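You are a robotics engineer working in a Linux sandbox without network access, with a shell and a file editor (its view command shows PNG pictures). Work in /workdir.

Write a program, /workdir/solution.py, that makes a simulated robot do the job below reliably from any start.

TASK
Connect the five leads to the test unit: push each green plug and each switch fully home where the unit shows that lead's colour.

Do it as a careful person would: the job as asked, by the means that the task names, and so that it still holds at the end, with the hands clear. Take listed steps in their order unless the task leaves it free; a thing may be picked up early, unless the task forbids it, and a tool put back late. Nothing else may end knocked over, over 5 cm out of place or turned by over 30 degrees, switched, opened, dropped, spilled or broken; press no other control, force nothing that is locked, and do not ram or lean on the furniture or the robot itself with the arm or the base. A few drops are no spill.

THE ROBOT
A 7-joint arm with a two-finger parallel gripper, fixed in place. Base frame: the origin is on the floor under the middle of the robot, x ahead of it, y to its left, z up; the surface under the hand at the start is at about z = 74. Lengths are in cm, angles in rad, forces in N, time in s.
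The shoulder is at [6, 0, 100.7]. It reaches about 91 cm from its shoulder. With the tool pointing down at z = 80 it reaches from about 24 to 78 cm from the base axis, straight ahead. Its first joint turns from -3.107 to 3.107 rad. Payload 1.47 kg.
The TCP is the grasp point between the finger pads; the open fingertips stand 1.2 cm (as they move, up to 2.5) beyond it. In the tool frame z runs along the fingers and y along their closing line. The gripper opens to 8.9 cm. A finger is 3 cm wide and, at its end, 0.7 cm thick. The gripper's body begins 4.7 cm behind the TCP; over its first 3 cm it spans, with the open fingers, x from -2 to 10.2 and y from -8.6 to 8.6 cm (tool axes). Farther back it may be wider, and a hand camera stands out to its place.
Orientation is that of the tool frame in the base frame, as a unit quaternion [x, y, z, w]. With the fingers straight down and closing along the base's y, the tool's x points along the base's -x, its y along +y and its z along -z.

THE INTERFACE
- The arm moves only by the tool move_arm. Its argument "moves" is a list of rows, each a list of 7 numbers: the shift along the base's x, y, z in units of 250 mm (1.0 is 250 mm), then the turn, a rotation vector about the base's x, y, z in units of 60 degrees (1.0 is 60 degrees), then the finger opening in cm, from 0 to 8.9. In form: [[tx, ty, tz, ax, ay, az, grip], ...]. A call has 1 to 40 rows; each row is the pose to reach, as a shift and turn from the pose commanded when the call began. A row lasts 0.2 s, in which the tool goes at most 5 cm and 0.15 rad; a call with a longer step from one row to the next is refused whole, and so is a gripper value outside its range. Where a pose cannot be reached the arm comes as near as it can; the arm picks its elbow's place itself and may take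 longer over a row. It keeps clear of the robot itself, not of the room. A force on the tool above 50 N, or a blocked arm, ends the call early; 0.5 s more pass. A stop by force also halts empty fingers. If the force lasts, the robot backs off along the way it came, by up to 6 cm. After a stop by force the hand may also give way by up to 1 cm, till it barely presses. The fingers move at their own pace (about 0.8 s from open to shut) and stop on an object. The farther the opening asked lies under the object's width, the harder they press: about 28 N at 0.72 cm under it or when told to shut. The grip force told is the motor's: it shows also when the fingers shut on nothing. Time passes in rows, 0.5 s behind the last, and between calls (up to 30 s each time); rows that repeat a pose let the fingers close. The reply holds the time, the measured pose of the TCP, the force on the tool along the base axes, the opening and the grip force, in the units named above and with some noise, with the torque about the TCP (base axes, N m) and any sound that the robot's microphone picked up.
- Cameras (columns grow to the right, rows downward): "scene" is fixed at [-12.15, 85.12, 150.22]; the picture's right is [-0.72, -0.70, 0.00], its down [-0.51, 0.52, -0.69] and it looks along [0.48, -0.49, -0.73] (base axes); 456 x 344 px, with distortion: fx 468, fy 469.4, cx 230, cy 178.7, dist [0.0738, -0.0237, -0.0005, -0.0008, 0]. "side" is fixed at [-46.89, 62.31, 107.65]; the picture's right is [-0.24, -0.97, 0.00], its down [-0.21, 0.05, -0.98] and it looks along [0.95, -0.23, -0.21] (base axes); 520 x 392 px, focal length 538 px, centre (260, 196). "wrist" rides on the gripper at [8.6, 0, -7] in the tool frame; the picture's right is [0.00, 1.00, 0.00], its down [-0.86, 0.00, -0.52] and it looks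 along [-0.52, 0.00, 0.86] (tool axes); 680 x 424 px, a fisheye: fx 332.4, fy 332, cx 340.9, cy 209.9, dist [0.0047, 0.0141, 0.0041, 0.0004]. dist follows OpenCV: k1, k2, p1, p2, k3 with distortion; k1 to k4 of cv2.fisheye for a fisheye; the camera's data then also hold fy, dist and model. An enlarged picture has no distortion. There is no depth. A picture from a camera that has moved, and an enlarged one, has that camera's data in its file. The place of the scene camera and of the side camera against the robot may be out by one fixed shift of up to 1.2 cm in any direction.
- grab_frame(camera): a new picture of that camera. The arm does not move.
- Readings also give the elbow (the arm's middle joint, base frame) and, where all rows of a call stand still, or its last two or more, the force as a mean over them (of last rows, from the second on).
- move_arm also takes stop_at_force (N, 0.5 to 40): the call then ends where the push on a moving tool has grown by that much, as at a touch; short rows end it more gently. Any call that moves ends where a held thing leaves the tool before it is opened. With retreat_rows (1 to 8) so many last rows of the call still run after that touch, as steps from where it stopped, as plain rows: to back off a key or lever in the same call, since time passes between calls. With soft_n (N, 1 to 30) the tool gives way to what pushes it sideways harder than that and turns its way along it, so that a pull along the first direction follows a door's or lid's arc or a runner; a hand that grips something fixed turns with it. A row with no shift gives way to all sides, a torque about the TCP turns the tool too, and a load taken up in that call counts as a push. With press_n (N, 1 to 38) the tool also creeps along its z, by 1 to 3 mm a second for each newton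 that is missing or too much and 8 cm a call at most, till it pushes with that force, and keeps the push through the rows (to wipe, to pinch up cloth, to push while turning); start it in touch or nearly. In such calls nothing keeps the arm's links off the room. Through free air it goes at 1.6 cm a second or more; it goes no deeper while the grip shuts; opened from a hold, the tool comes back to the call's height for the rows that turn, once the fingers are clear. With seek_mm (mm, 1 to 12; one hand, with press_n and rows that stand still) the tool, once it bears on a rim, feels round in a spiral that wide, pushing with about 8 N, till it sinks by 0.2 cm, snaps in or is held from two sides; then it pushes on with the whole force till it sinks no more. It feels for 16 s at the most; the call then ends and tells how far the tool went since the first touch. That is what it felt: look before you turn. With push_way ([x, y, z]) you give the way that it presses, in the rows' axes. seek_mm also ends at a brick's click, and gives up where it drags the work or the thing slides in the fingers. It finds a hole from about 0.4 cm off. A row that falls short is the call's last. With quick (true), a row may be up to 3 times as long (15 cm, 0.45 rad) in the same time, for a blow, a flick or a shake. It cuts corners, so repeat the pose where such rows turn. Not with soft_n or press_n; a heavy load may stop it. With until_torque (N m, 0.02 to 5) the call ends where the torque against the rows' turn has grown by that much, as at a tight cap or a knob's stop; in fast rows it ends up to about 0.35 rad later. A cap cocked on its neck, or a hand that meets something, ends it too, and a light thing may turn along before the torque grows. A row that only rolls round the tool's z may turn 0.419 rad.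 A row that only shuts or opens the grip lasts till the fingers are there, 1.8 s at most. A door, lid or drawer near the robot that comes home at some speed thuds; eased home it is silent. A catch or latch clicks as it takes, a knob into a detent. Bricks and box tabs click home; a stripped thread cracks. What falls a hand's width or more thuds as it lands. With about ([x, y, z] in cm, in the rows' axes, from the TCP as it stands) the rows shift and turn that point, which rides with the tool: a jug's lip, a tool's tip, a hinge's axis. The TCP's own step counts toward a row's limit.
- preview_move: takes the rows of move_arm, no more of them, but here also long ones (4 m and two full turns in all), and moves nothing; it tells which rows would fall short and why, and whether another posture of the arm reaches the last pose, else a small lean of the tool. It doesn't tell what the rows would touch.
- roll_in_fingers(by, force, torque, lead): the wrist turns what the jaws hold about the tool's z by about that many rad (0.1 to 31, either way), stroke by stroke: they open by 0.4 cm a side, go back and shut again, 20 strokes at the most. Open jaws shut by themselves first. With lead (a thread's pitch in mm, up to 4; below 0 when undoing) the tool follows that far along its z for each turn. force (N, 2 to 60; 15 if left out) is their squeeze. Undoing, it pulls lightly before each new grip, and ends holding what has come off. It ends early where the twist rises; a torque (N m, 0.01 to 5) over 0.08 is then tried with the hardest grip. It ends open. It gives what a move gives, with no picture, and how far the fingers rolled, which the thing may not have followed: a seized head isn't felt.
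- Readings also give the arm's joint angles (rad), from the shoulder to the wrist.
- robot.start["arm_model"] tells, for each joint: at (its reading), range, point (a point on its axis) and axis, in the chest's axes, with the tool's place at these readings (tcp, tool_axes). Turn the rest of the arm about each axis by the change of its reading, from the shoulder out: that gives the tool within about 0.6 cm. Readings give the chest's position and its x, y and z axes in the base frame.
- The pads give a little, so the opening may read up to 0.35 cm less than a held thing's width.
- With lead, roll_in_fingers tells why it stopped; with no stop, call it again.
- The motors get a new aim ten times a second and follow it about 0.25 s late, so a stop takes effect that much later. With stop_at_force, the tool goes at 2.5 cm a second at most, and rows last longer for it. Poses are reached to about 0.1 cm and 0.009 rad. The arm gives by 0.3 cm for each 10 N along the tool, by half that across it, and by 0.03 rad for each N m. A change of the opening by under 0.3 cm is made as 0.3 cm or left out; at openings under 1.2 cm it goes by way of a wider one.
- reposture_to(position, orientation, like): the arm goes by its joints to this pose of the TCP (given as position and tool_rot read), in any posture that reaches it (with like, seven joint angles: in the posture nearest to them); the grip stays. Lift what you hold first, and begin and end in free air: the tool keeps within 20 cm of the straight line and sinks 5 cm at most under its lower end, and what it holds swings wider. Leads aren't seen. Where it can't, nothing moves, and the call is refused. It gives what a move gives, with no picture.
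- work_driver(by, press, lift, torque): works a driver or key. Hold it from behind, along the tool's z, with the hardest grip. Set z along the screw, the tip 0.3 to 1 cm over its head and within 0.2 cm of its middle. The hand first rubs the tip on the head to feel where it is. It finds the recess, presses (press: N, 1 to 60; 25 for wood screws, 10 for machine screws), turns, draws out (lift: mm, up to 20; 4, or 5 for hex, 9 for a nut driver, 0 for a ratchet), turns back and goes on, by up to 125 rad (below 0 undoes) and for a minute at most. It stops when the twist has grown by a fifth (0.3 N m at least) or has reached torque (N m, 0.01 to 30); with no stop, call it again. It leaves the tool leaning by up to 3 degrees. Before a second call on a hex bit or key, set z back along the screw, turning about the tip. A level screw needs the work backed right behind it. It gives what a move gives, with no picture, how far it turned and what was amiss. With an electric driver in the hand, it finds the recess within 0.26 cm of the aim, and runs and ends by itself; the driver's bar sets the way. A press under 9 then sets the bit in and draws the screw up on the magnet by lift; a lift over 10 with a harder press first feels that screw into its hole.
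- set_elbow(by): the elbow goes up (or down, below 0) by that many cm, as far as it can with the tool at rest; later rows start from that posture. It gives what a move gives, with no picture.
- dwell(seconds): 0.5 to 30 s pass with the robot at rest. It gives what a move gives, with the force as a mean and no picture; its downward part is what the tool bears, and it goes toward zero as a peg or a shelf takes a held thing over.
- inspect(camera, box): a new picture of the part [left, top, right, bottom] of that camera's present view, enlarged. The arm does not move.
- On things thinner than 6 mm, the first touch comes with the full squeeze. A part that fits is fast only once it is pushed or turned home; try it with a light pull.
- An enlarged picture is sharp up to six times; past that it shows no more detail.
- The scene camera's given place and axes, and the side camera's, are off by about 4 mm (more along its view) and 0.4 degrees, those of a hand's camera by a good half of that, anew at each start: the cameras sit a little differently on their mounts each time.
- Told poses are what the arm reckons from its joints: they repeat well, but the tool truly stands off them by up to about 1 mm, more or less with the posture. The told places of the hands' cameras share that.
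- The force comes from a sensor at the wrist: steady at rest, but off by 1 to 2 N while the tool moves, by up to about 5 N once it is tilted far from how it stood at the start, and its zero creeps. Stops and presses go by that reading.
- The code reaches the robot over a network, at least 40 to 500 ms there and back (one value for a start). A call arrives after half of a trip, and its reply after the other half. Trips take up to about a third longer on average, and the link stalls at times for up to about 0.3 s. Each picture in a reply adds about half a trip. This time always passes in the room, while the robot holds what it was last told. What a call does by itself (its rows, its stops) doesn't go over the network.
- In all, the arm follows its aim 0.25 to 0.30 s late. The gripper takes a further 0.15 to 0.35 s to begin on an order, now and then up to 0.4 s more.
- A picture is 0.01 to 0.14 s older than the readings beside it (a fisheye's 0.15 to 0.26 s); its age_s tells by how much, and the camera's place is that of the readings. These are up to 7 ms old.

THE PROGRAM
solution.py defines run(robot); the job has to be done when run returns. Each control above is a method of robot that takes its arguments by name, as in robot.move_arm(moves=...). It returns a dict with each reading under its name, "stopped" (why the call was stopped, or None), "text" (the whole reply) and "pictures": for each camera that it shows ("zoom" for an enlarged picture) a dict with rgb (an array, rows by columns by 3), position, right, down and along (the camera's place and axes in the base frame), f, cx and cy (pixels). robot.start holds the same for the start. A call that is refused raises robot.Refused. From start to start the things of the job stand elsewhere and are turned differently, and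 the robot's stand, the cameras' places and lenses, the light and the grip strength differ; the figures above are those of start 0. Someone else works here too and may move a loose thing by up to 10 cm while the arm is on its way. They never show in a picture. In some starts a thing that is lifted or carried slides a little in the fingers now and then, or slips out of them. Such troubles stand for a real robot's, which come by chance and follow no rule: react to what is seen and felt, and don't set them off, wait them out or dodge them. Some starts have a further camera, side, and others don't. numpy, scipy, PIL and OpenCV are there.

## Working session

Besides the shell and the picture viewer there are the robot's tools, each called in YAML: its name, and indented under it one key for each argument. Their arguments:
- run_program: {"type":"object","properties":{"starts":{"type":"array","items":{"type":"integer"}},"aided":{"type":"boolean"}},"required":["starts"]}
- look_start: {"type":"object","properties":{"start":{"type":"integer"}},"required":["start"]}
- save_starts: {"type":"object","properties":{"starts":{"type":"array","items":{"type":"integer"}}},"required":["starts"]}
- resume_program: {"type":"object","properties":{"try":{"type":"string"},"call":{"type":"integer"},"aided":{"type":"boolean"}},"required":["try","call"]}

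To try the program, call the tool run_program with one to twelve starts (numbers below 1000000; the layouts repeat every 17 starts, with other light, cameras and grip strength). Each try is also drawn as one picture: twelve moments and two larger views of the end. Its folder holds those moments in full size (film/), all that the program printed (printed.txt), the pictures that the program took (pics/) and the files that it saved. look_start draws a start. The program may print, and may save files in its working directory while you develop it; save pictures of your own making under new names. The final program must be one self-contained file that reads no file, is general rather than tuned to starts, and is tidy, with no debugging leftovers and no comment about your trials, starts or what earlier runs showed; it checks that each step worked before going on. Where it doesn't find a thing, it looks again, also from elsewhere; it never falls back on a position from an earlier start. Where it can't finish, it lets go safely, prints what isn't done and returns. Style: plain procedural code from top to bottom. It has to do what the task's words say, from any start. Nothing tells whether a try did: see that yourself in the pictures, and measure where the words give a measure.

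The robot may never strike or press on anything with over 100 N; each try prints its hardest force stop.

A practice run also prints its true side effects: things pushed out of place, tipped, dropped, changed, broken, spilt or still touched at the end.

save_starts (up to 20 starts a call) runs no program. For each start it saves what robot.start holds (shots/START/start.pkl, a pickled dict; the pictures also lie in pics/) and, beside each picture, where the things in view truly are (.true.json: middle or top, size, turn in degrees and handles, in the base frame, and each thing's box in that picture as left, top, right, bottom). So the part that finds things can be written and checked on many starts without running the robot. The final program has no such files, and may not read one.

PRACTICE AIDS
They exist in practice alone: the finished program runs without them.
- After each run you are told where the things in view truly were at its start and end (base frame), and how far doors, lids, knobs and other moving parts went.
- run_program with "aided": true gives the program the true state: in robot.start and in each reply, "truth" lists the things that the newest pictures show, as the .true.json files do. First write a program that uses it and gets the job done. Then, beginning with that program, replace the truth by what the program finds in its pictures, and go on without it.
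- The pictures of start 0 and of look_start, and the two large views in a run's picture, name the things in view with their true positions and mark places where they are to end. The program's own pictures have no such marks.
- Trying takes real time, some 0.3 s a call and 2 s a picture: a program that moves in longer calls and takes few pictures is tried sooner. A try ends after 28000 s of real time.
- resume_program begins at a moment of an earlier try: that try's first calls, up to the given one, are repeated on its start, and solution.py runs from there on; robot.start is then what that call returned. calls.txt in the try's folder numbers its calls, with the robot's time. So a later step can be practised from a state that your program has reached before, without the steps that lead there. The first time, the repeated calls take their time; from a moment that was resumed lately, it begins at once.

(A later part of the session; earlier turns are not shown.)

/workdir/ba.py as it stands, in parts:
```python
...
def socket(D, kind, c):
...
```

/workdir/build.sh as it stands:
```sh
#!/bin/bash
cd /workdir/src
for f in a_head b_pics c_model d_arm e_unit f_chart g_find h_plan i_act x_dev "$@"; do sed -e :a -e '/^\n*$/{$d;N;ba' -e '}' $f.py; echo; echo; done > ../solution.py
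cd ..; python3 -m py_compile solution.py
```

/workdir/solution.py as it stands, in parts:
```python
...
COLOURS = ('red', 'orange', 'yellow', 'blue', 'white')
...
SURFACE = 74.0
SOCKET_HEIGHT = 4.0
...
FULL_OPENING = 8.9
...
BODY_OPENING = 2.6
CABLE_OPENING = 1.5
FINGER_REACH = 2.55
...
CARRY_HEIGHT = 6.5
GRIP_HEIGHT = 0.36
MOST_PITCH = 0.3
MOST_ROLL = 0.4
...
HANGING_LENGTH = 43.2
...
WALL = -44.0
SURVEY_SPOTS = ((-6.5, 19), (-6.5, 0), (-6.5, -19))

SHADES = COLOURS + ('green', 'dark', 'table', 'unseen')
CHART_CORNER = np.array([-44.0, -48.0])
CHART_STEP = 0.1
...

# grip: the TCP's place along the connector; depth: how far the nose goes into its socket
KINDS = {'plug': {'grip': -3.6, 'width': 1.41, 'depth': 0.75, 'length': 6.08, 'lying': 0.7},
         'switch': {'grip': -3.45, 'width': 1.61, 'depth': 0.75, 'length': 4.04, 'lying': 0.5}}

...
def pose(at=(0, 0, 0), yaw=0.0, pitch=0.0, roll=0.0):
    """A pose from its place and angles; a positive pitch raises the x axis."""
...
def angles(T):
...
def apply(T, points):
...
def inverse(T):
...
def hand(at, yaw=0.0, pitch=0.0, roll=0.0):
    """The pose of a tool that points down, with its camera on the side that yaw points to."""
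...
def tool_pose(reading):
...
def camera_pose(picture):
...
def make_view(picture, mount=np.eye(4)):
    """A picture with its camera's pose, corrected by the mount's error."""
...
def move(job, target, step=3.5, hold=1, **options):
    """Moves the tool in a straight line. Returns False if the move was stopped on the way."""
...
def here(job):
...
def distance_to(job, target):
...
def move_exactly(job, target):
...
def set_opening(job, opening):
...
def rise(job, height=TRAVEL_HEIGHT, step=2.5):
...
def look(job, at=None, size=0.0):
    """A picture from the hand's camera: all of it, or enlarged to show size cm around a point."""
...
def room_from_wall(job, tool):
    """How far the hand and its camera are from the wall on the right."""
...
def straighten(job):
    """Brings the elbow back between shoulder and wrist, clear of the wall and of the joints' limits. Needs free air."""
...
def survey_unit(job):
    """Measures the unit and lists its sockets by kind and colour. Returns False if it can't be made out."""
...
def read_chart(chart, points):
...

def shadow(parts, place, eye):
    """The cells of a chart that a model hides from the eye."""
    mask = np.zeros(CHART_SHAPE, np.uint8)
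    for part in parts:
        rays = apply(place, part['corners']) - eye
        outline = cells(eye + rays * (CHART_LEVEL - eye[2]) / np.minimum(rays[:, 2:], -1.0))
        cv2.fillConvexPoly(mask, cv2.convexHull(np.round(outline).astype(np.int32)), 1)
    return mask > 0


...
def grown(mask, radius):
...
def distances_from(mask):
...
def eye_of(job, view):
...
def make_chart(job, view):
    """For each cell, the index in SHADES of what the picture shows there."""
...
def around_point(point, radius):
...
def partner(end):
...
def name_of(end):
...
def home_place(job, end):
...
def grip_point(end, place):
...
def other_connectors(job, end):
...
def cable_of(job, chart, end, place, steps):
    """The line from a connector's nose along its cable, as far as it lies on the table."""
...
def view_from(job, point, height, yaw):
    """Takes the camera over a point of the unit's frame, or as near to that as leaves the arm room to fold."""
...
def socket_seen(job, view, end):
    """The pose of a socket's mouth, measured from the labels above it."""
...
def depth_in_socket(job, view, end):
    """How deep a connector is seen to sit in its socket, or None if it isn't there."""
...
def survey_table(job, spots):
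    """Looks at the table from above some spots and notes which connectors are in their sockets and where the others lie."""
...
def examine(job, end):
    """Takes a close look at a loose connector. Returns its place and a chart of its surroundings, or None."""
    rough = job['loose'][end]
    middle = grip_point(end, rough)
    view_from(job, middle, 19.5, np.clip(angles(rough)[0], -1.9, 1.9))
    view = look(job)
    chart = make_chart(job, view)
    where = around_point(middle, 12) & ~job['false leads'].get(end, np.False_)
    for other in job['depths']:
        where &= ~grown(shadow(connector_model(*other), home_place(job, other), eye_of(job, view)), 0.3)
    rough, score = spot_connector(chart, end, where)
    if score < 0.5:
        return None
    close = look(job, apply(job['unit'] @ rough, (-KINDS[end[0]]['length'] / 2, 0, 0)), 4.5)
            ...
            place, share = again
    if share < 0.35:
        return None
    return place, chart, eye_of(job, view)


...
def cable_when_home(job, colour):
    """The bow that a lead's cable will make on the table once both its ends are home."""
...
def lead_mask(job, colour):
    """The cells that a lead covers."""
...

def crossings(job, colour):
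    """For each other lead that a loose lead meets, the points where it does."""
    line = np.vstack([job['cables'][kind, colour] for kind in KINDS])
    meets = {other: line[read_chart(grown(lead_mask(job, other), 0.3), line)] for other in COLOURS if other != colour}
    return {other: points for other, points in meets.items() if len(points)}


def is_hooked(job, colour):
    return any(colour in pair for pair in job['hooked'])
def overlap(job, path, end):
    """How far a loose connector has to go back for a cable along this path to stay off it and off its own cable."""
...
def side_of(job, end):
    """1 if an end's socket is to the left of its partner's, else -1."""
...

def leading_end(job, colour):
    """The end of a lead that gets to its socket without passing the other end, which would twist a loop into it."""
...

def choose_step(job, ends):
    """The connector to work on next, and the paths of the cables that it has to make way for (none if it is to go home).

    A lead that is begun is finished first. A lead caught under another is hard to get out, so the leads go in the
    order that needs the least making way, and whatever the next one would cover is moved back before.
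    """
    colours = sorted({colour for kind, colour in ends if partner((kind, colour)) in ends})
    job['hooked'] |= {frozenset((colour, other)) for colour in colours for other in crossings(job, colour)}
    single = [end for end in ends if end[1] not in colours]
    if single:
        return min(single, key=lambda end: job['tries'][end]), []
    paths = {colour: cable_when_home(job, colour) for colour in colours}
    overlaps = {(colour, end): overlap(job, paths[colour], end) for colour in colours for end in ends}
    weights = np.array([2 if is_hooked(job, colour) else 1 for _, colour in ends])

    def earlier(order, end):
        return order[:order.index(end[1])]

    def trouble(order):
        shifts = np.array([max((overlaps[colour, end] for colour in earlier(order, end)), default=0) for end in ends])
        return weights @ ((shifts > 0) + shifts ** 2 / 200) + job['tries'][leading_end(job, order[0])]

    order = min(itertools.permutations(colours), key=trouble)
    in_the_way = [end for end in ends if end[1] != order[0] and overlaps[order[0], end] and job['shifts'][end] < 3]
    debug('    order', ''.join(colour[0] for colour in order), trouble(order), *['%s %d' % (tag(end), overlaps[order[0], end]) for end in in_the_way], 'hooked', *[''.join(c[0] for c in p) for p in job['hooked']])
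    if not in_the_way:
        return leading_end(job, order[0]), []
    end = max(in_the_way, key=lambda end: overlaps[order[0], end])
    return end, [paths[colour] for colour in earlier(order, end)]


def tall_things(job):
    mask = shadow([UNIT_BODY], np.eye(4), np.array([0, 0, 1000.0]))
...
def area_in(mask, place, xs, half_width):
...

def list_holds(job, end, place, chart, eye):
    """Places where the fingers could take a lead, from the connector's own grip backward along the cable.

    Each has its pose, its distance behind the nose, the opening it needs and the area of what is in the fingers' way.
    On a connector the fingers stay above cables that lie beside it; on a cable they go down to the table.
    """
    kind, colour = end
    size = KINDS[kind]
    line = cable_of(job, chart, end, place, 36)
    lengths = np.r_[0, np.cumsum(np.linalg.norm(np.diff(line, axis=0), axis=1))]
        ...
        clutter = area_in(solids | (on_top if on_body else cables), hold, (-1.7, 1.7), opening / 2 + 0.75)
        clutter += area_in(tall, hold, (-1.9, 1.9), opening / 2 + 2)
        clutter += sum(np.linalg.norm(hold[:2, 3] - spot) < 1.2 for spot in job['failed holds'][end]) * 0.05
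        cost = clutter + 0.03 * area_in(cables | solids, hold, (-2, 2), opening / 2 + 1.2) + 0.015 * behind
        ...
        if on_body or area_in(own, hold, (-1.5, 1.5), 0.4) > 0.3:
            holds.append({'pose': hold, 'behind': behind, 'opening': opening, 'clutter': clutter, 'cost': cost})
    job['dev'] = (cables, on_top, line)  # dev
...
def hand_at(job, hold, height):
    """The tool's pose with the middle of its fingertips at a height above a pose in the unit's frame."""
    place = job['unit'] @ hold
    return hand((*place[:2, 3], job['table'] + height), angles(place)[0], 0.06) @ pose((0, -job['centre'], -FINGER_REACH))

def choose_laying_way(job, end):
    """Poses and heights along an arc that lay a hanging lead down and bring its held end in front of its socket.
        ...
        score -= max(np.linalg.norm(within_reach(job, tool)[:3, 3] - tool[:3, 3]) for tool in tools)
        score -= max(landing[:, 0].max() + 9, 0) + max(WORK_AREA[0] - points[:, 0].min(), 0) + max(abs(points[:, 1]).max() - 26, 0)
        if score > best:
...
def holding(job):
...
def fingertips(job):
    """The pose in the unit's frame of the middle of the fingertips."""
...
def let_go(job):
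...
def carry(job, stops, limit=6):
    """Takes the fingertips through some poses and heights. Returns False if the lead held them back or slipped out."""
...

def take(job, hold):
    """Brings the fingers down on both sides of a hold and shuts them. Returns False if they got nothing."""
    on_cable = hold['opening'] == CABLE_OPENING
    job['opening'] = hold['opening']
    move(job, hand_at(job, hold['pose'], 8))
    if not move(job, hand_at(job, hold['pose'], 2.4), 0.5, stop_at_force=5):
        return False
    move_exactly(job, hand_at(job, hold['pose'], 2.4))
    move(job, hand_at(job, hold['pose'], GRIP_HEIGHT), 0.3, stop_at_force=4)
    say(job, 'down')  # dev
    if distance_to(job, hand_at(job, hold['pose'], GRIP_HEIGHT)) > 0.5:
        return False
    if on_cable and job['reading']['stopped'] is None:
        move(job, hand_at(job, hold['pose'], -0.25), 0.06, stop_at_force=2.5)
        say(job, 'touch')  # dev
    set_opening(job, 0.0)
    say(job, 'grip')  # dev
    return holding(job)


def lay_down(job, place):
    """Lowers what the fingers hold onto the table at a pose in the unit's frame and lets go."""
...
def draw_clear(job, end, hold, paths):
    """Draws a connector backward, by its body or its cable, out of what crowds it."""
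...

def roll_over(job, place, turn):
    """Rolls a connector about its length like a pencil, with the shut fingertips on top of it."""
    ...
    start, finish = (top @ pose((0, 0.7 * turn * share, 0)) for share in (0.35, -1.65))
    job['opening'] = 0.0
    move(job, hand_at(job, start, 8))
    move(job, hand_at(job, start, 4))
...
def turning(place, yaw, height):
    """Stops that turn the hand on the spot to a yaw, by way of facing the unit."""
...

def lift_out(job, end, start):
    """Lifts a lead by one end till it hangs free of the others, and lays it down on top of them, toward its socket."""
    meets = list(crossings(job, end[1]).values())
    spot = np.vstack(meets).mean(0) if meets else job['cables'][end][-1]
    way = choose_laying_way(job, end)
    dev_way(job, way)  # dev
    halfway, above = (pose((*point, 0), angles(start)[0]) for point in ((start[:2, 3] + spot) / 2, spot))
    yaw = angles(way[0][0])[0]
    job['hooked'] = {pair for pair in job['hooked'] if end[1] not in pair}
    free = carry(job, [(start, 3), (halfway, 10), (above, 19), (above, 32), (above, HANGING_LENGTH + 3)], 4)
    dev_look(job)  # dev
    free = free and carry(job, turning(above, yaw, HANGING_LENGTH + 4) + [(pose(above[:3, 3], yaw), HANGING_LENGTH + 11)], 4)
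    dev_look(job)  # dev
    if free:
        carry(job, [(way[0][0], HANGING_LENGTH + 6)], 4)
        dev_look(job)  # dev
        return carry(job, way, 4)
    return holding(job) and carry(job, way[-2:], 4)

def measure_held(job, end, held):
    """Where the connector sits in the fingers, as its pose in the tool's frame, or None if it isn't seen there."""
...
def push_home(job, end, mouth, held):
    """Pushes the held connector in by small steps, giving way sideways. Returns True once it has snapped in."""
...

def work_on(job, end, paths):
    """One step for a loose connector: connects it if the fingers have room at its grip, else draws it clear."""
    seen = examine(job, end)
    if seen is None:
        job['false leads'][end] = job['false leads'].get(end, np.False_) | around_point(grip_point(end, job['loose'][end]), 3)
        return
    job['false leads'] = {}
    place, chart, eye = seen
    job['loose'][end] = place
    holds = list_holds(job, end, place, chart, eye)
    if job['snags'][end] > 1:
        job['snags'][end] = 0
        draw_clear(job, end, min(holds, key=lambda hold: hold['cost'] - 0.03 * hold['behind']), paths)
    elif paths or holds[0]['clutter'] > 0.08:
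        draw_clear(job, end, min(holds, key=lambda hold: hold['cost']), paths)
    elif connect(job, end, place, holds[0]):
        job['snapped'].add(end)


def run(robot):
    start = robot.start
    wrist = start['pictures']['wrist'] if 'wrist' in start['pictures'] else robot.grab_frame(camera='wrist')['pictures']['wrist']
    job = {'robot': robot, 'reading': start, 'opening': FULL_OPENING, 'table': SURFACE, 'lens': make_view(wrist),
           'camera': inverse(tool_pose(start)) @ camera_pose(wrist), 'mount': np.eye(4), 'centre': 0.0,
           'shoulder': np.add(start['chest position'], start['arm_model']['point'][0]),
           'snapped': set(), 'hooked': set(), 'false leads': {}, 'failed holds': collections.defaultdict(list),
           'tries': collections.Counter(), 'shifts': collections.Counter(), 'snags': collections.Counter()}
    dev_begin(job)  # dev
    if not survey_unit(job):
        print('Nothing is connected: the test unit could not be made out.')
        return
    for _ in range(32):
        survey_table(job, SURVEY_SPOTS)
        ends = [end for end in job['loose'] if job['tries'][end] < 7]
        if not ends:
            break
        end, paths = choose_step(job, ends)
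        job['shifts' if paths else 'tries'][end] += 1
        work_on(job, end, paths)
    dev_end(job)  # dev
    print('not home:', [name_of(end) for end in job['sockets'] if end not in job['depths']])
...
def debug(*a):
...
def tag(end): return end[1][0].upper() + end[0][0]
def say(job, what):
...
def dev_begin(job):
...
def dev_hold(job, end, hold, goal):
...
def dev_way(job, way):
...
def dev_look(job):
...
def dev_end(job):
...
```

```bash
cd /workdir && python3 - <<'E'
import re
def sub(f,a,b,n=1):
    s=open('src/'+f+'.py').read(); assert s.count(a)>=1,(f,a); open('src/'+f+'.py','w').write(s.replace(a,b) if n==0 else s.replace(a,b,n))
def cut(f,name,new=''):
    s=open('src/'+f+'.py').read(); m=re.search(r'^def %s\(.*?(?=^def |\Z)'%name,s,re.S|re.M); assert m,name
    open('src/'+f+'.py','w').write(s[:m.start()]+(new.strip('\n')+'\n\n\n' if new else '')+s[m.end():])

sub('a_head',"SURVEY_SPOTS = ((-6.5, 19), (-6.5, 0), (-6.5, -19))\n","""SURVEY_SPOTS = ((-6.5, 19), (-6.5, 0), (-6.5, -19))
SEARCH_SPOTS = ((-10, 33), (-24, 22), (-6.5, 19), (-6.5, 0), (-24, 0), (-6.5, -19), (-24, -22), (-12, -31))
LEAST_DEPTH = 0.6
""")
cut('h_plan','is_hooked'); cut('h_plan','leading_end')
cut('h_plan','crossings','''
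def crossings(job, colour):
    """The points where a loose lead meets other leads."""
    line = np.vstack([job['cables'][end] for end in job['loose'] if end[1] == colour])
    others = np.any([lead_mask(job, other) for other in COLOURS if other != colour], 0)
    return line[read_chart(grown(others, 0.3), line)]
''')
cut('h_plan','choose_step','''
def choose_step(job, ends):
    """The connector to work on next, and the paths of the cables that it has to make way for (none if it is to go home).

    A lead that is begun is finished first. A lead caught under another is hard to get out, so the leads go in the
    order that needs the least making way, and whatever the next one would cover is moved back before.
    """
    begun = [end for end in ends if partner(end) in job['depths']]
    if begun:
        return min(begun, key=lambda end: job['tries'][end]), []
    colours = sorted({colour for _, colour in ends})
    paths = {colour: cable_when_home(job, colour) for colour in colours}
    overlaps = {(colour, end): overlap(job, paths[colour], end) for colour in colours for end in ends}
    weights = np.array([2 if len(crossings(job, colour)) else 1 for _, colour in ends])

    def earlier(order, end):
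        return order[:order.index(end[1])]

    def trouble(order):
        shifts = np.array([max((overlaps[colour, end] for colour in earlier(order, end)), default=0) for end in ends])
        return weights @ ((shifts > 0) + shifts ** 2 / 200) + job['tries']['plug', order[0]]

    order = min(itertools.permutations(colours), key=trouble)
    in_the_way = [end for end in ends if end[1] != order[0] and overlaps[order[0], end] and job['shifts'][end] < 3]
    debug('    order', ''.join(colour[0] for colour in order), trouble(order), *['%s %d' % (tag(end), overlaps[order[0], end]) for end in in_the_way])
    if in_the_way:
        end = max(in_the_way, key=lambda end: overlaps[order[0], end])
        return end, [paths[colour] for colour in earlier(order, end)]
    plug, switch = ('plug', order[0]), ('switch', order[0])
    stuck = switch in ends and job['tries'][plug] >= 3 * (job['tries'][switch] + 1)
    return (switch if stuck or plug not in ends else plug), []
''')
sub('h_plan',"""    Each has its pose, its distance behind the nose, the opening it needs and the area of what is in the fingers' way.
""","""    Each has its pose, its height, its distance behind the nose, the opening it needs and the area of what is in the way.
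""")
sub('h_plan',"""        clutter += area_in(tall, hold, (-1.9, 1.9), opening / 2 + 2)
""","""        height = max(GRIP_HEIGHT, apply(place, (-behind, 0, 0))[2] + SOCKET_HEIGHT - 0.9) if on_body else GRIP_HEIGHT
        clutter += area_in(tall, hold, (-1.9, 1.9), opening / 2 + 2) + max(-room_from_wall(job, hand_at(job, hold, 0)), 0)
""")
sub('h_plan',"""holds.append({'pose': hold, 'behind': behind,""","""holds.append({'pose': hold, 'height': height, 'behind': behind,""")
sub('h_plan',"""    return hand((*place[:2, 3], job['table'] + height), angles(place)[0], 0.06) @ pose((0, -job['centre'], -FINGER_REACH))""",
"""    yaw, _, roll = angles(place)
    return hand((*place[:2, 3], job['table'] + height), yaw, 0.06, roll) @ pose((0, -job['centre'], -FINGER_REACH))""")
sub('h_plan',"""        score -= max(landing[:, 0].max() + 9, 0)""","""        score -= 10 * max(abs(math.atan2(*(tools[0][1::-1, 3] - job['shoulder'][1::-1])) - job['yaw'] - yaws[0]) - 2.75, 0)
        score -= max(landing[:, 0].max() + 9, 0)""")

sub('g_find',"""    if share < 0.35:
        return None
    return place, chart, eye_of(job, view)""","""    if share < 0.35 and score < 0.7:
        return None
    return {'place': place if share >= 0.35 else rough, 'sure': share >= 0.35, 'chart': chart, 'eye': eye_of(job, view)}""")
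sub('g_find',"Returns its place and a chart of its surroundings, or None.","Returns its place and a chart of its surroundings, or None if it isn't there.")
sub('h_plan',"def list_holds(job, end, place, chart, eye):","def list_holds(job, end, seen):")
sub('h_plan',"""    size = KINDS[kind]
    line = cable_of(job, chart, end, place, 36)""","""    size, place, chart = KINDS[kind], seen['place'], seen['chart']
    line = cable_of(job, chart, end, place, 36)""")
sub('h_plan',"place, eye)\n    own","place, seen['eye'])\n    own")

cut('i_act','take','''
def take(job, hold):
    """Brings the fingers down on both sides of a hold and shuts them. Returns False if they got nothing."""
    high, above, down = (hand_at(job, hold['pose'], hold['height'] + more) for more in (7.5, 2, 0))
    job['opening'] = hold['opening']
    move(job, high)
    if not move(job, above, 0.5, stop_at_force=5):
        return False
    move_exactly(job, above)
    move(job, down, 0.3, stop_at_force=4)
    say(job, 'down')  # dev
    if distance_to(job, down) > 0.5:
        return False
    if hold['opening'] == CABLE_OPENING and job['reading']['stopped'] is None:
        move(job, hand_at(job, hold['pose'], -0.25), 0.06, stop_at_force=2.5)
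        say(job, 'touch')  # dev
    set_opening(job, 0.0)
    say(job, 'grip')  # dev
    return holding(job)
''')
cut('i_act','roll_over','''
def turn_upright(job, end, hold, roll):
    """Takes a connector that lies on its side or its back, leans the hand over and lets it slide off the lower finger."""
    dev_hold(job, end, hold, hold['pose'])  # dev
    if not take(job, hold):
        job['failed holds'][end] += [hold['pose'][:2, 3]] * 2
        let_go(job)
        return
    lean = -math.copysign(KINDS[end[0]]['lean'], roll)
    leaning = hold['pose'] @ pose(roll=lean)
    job['opening'] = 0.0
    if carry(job, [(hold['pose'], 4), (leaning, 4)], 4):
        move(job, hand_at(job, leaning, 2.1 * abs(math.sin(lean))), 0.2, stop_at_force=3)
        say(job, 'leaning')  # dev
        dev_look(job)  # dev
    set_opening(job, BODY_OPENING)
    move(job, here(job) @ pose((0, 0, -5)), 0.6)
    rise(job)
''')
sub('a_head',"'lying': 0.7}","'lying': 0.7, 'lean': 1.0}")
sub('a_head',"'lying': 0.5}","'lying': 0.5, 'lean': 0.75}")
sub('a_head',"# grip: the TCP's place along the connector; depth: how far the nose goes into its socket","""# grip: the TCP's place along the connector; depth: how far the nose goes into its socket; lying: the height of its
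# axis on the table; lean: the roll that tips it off its side""")
sub('i_act',"    job['opening'] = 0.0\n    if carry(job, [(hold['pose'], 4)","    if carry(job, [(hold['pose'], 4)")
cut('i_act','lift_out','''
def lift_out(job, end, start):
    """Lifts a lead by one end till it hangs free of the others, and lays it down on top of them, toward its socket."""
    meets = crossings(job, end[1])
    spot = np.clip(meets.mean(0) if len(meets) else job['cables'][end][-1], (-27, -26), (-9, 26))
    way = choose_laying_way(job, end)
    dev_way(job, way)  # dev
    halfway, above = (pose((*point, 0), angles(start)[0]) for point in ((start[:2, 3] + spot) / 2, spot))
    yaw = angles(way[0][0])[0]
    rising = [(start, 3), (halfway, 10), (above, 19), (above, 32), (above, HANGING_LENGTH + 3)]
    if not carry(job, rising + turning(above, yaw, HANGING_LENGTH + 4) + [(pose(above[:3, 3], yaw), HANGING_LENGTH + 11)], 4):
        return holding(job) and carry(job, way[-2:], 4)
    straighten(job)
    dev_look(job)  # dev
    carry(job, [(way[0][0], HANGING_LENGTH + 6)], 4)
    straighten(job)
    return carry(job, way, 4)
''')
cut('i_act','connect','''
def bring_to_socket(job, end, start):
    """Carries the held connector to the front of its socket. Returns False if the lead snagged or slipped out."""
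    y = job['sockets'][end]
    if partner(end) not in job['depths']:
        carried = lift_out(job, end, start)
    elif job['snags'][end]:
        carried = carry(job, [(start, CARRY_HEIGHT + 3), (pose((-6, y, 0)), CARRY_HEIGHT + 3)])
    else:
        carried = carry(job, [(start, CARRY_HEIGHT), (pose((min(start[0, 3], -13), y, 0)), CARRY_HEIGHT)])
    if carried and carry(job, [(pose((-6, y, 0)), CARRY_HEIGHT)]):
        return True
    if holding(job):
        job['snags'][end] += 1
        move(job, hand_at(job, start, CARRY_HEIGHT), 2)
    lay_down(job, start)
    return False


def insert(job, end, held):
    """Lines the held connector up with its socket by sight and pushes it home. Returns True if it snapped in."""
    mouth = job['unit'] @ pose((0, job['sockets'][end], 0))
    for lower in (0, 0.15, -0.15, 0.3):
        move(job, mouth @ pose((-2, 0, 3)) @ inverse(held), 1.5)
        held = measure_held(job, end, held)
        if held is None:
            break
        job['centre'] = grip_point(end, held)[1]
        mouth = socket_seen(job, look(job), end)
        job['table'] = mouth[2, 3] - SOCKET_HEIGHT
        move(job, mouth @ pose((-1.0, 0, -lower)) @ inverse(held), 1.5)
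        if not move_exactly(job, mouth @ pose((-0.35, 0, -lower)) @ inverse(held)):
            break
        if push_home(job, end, mouth, held):
            return True
        move(job, mouth @ pose((-1.5, 0, 0)) @ inverse(held), 0.5)
    return False


def connect(job, end, place, hold):
    """Takes a connector by its grip, carries it to its socket and pushes it home.

    A lead goes in plug first. Taken by its switch, it is only laid out anew, to bring its plug within reach.
    """
    dev_hold(job, end, hold, None)  # dev
    if not take(job, hold) or abs(job['reading']['gripper_width'] - KINDS[end[0]]['width']) > 0.25:
        job['failed holds'][end].append(hold['pose'][:2, 3])
        let_go(job)
        return
    held = inverse(here(job)) @ job['unit'] @ place
    if not bring_to_socket(job, end, hold['pose']):
        return
    if (end[0] == 'plug' or partner(end) in job['depths']) and insert(job, end, held):
        job['snapped'].add(end)
        let_go(job)
        return
    behind = pose((-20, job['sockets'][end], 0))
    carry(job, [(behind, CARRY_HEIGHT)])
    lay_down(job, behind)


def press_again(job, end):
    """Pushes a connector home that stands proud of its socket."""
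    y, size = job['sockets'][end], KINDS[end[0]]
    view_from(job, (0, y, 0), 18, 0)
    view = look(job)
    mouth, depth = socket_seen(job, view, end), depth_in_socket(job, view, end)
    debug('    PROUD', tag(end), job['depths'][end], depth)
    if depth is None or depth > LEAST_DEPTH:
        return
    if take(job, {'pose': pose((depth + size['grip'], y, 0)), 'height': SOCKET_HEIGHT - 0.3, 'opening': BODY_OPENING}):
        push_home(job, end, mouth, inverse(here(job)) @ mouth @ pose((depth, 0, 0)))
    let_go(job)


def fetch_by_cable(job, end):
    """Hauls in a connector that isn't to be seen, by the cable that comes from its partner's socket."""
    y = job['sockets'][partner(end)]
    view_from(job, (-18, y, -SOCKET_HEIGHT), 26, 0)
    view = look(job)
    seen = {'place': home_place(job, partner(end)), 'chart': make_chart(job, view), 'eye': eye_of(job, view)}
    holds = [hold for hold in list_holds(job, partner(end), seen) if hold['behind'] > 16]
    if holds and take(job, hold := min(holds, key=lambda hold: hold['clutter'] - 0.02 * hold['behind'])):
        dev_hold(job, end, hold, hold['pose'])  # dev
        goal = pose((-14, y + 4 * side_of(job, partner(end)), 0), angles(hold['pose'])[0])
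        carry(job, [(hold['pose'], 4), (goal, 10), (goal, 3)], 4)
        lay_down(job, fingertips(job))
    let_go(job)
''')
cut('i_act','work_on','''
def work_on(job, end, paths):
    """One step for a loose connector: connects it if it lies well for that, else draws it clear or turns it upright."""
    seen = examine(job, end)
    if seen is None:
        job['false leads'][end] = job['false leads'].get(end, np.False_) | around_point(grip_point(end, job['loose'][end]), 3)
        return
    job['false leads'] = {}
    job['loose'][end] = seen['place']
    _, pitch, roll = angles(seen['place'])
    holds = list_holds(job, end, seen)
    if job['snags'][end] > 1:
        job['snags'][end] = 0
        draw_clear(job, end, min(holds, key=lambda hold: hold['cost'] - 0.03 * hold['behind']), paths)
    elif paths or holds[0]['clutter'] > 0.08 or abs(pitch) > MOST_PITCH or not seen['sure']:
        draw_clear(job, end, min(holds, key=lambda hold: hold['cost']), paths)
    elif abs(roll) > MOST_ROLL and (end[0] == 'plug' or partner(end) in job['depths']):
        turn_upright(job, end, holds[0], roll)
    else:
        connect(job, end, seen['place'], holds[0])


def next_step(job):
    """Looks the table over and does the one thing that is due. Returns False if there is nothing left to try."""
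    survey_table(job, SURVEY_SPOTS)
    if len(job['depths']) + len(job['loose']) < len(job['sockets']):
        survey_table(job, SEARCH_SPOTS)
    left = [end for end in job['sockets'] if job['tries'][end] < MOST_TRIES]
    loose = [end for end in left if end in job['loose']]
    proud = [end for end in left if job['depths'].get(end, 1) < LEAST_DEPTH]
    hidden = [end for end in left if end not in job['loose'] and end not in job['depths'] and partner(end) in job['depths']]
    if proud:
        job['tries'][proud[0]] += 3
        press_again(job, proud[0])
    elif loose:
        end, paths = choose_step(job, loose)
        job['shifts' if paths else 'tries'][end] += 1
        work_on(job, end, paths)
    elif hidden:
        job['tries'][hidden[0]] += 2
        job['false leads'] = {}
        fetch_by_cable(job, hidden[0])
    return bool(proud or loose or hidden)


def new_job(robot):
    """All that the program knows and remembers, in one dict."""
    start = robot.start
    wrist = start['pictures'].get('wrist') or robot.grab_frame(camera='wrist')['pictures']['wrist']
    return {'robot': robot, 'reading': start, 'opening': FULL_OPENING, 'table': SURFACE, 'lens': make_view(wrist),
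            'camera': inverse(tool_pose(start)) @ camera_pose(wrist), 'mount': np.eye(4), 'centre': 0.0,
            'shoulder': np.add(start['chest position'], start['arm_model']['point'][0]),
            'depths': {}, 'snapped': set(), 'false leads': {}, 'failed holds': collections.defaultdict(list),
            'tries': collections.Counter(), 'shifts': collections.Counter(), 'snags': collections.Counter()}
''')
cut('i_act','run','''
def run(robot):
    job = new_job(robot)
    dev_begin(job)  # dev
    if not survey_unit(job):
        print('Nothing is connected: the test unit could not be made out.')
        return
    try:
        for _ in range(MOST_STEPS):
            if not next_step(job):
                break
        else:
            survey_table(job, SURVEY_SPOTS)
    except robot.Refused as refusal:
        print('The robot refused a move:', refusal)
        lay_down(job, fingertips(job)) if job['opening'] == 0 else rise(job)
    dev_end(job)  # dev
    undone = [name_of(end) for end in job['sockets'] if job['depths'].get(end, 0) < LEAST_DEPTH]
    print('Not pushed home: ' + ', '.join(undone) if undone else 'All five leads are connected.')
''')
sub('a_head',"LEAST_DEPTH = 0.6\n","LEAST_DEPTH = 0.6\nMOST_TRIES = 10\nMOST_STEPS = 50\n")
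E
cat > src/x_roll.py <<'E'
def run(robot):
    job = new_job(robot)
    dev_begin(job)
    survey_unit(job); survey_table(job, SURVEY_SPOTS)
    def see(end):
        seen = examine(job, end); job['loose'][end] = seen['place']
        return seen['place'], list_holds(job, end, seen)
    def freest(kind):
        return max((e for e in job['loose'] if e[0] == kind), key=lambda e: read_chart(distances_from(other_connectors(job, e)), grip_point(e, job['loose'][e])) - 5 * len(crossings(job, e[1])) - 0.1 * abs(job['loose'][e][1, 3]))
    p = freest('plug'); s = partner(p)
    place, holds = see(p)
    take(job, holds[0]); lift_out(job, p, holds[0]['pose']); lay_down(job, pose((-16, 12, 0)))
    survey_table(job, SURVEY_SPOTS)
    for sign in (1, 1, -1, -1):
        place, holds = see(p); turn_upright(job, p, holds[0], sign)
    place, holds = see(p)
    survey_table(job, SURVEY_SPOTS)
    KINDS['switch']['lean'] = 1.1
    for sign in (1, 1):
        place, holds = see(s); turn_upright(job, s, holds[0], sign)
    see(s)
    survey_table(job, SURVEY_SPOTS)
    dev_end(job)
E
./build.sh && python3 -m pyflakes solution.py 2>/dev/null | head; grep -n "hooked\|leading_end" solution.py
```

```text
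(no output)
```

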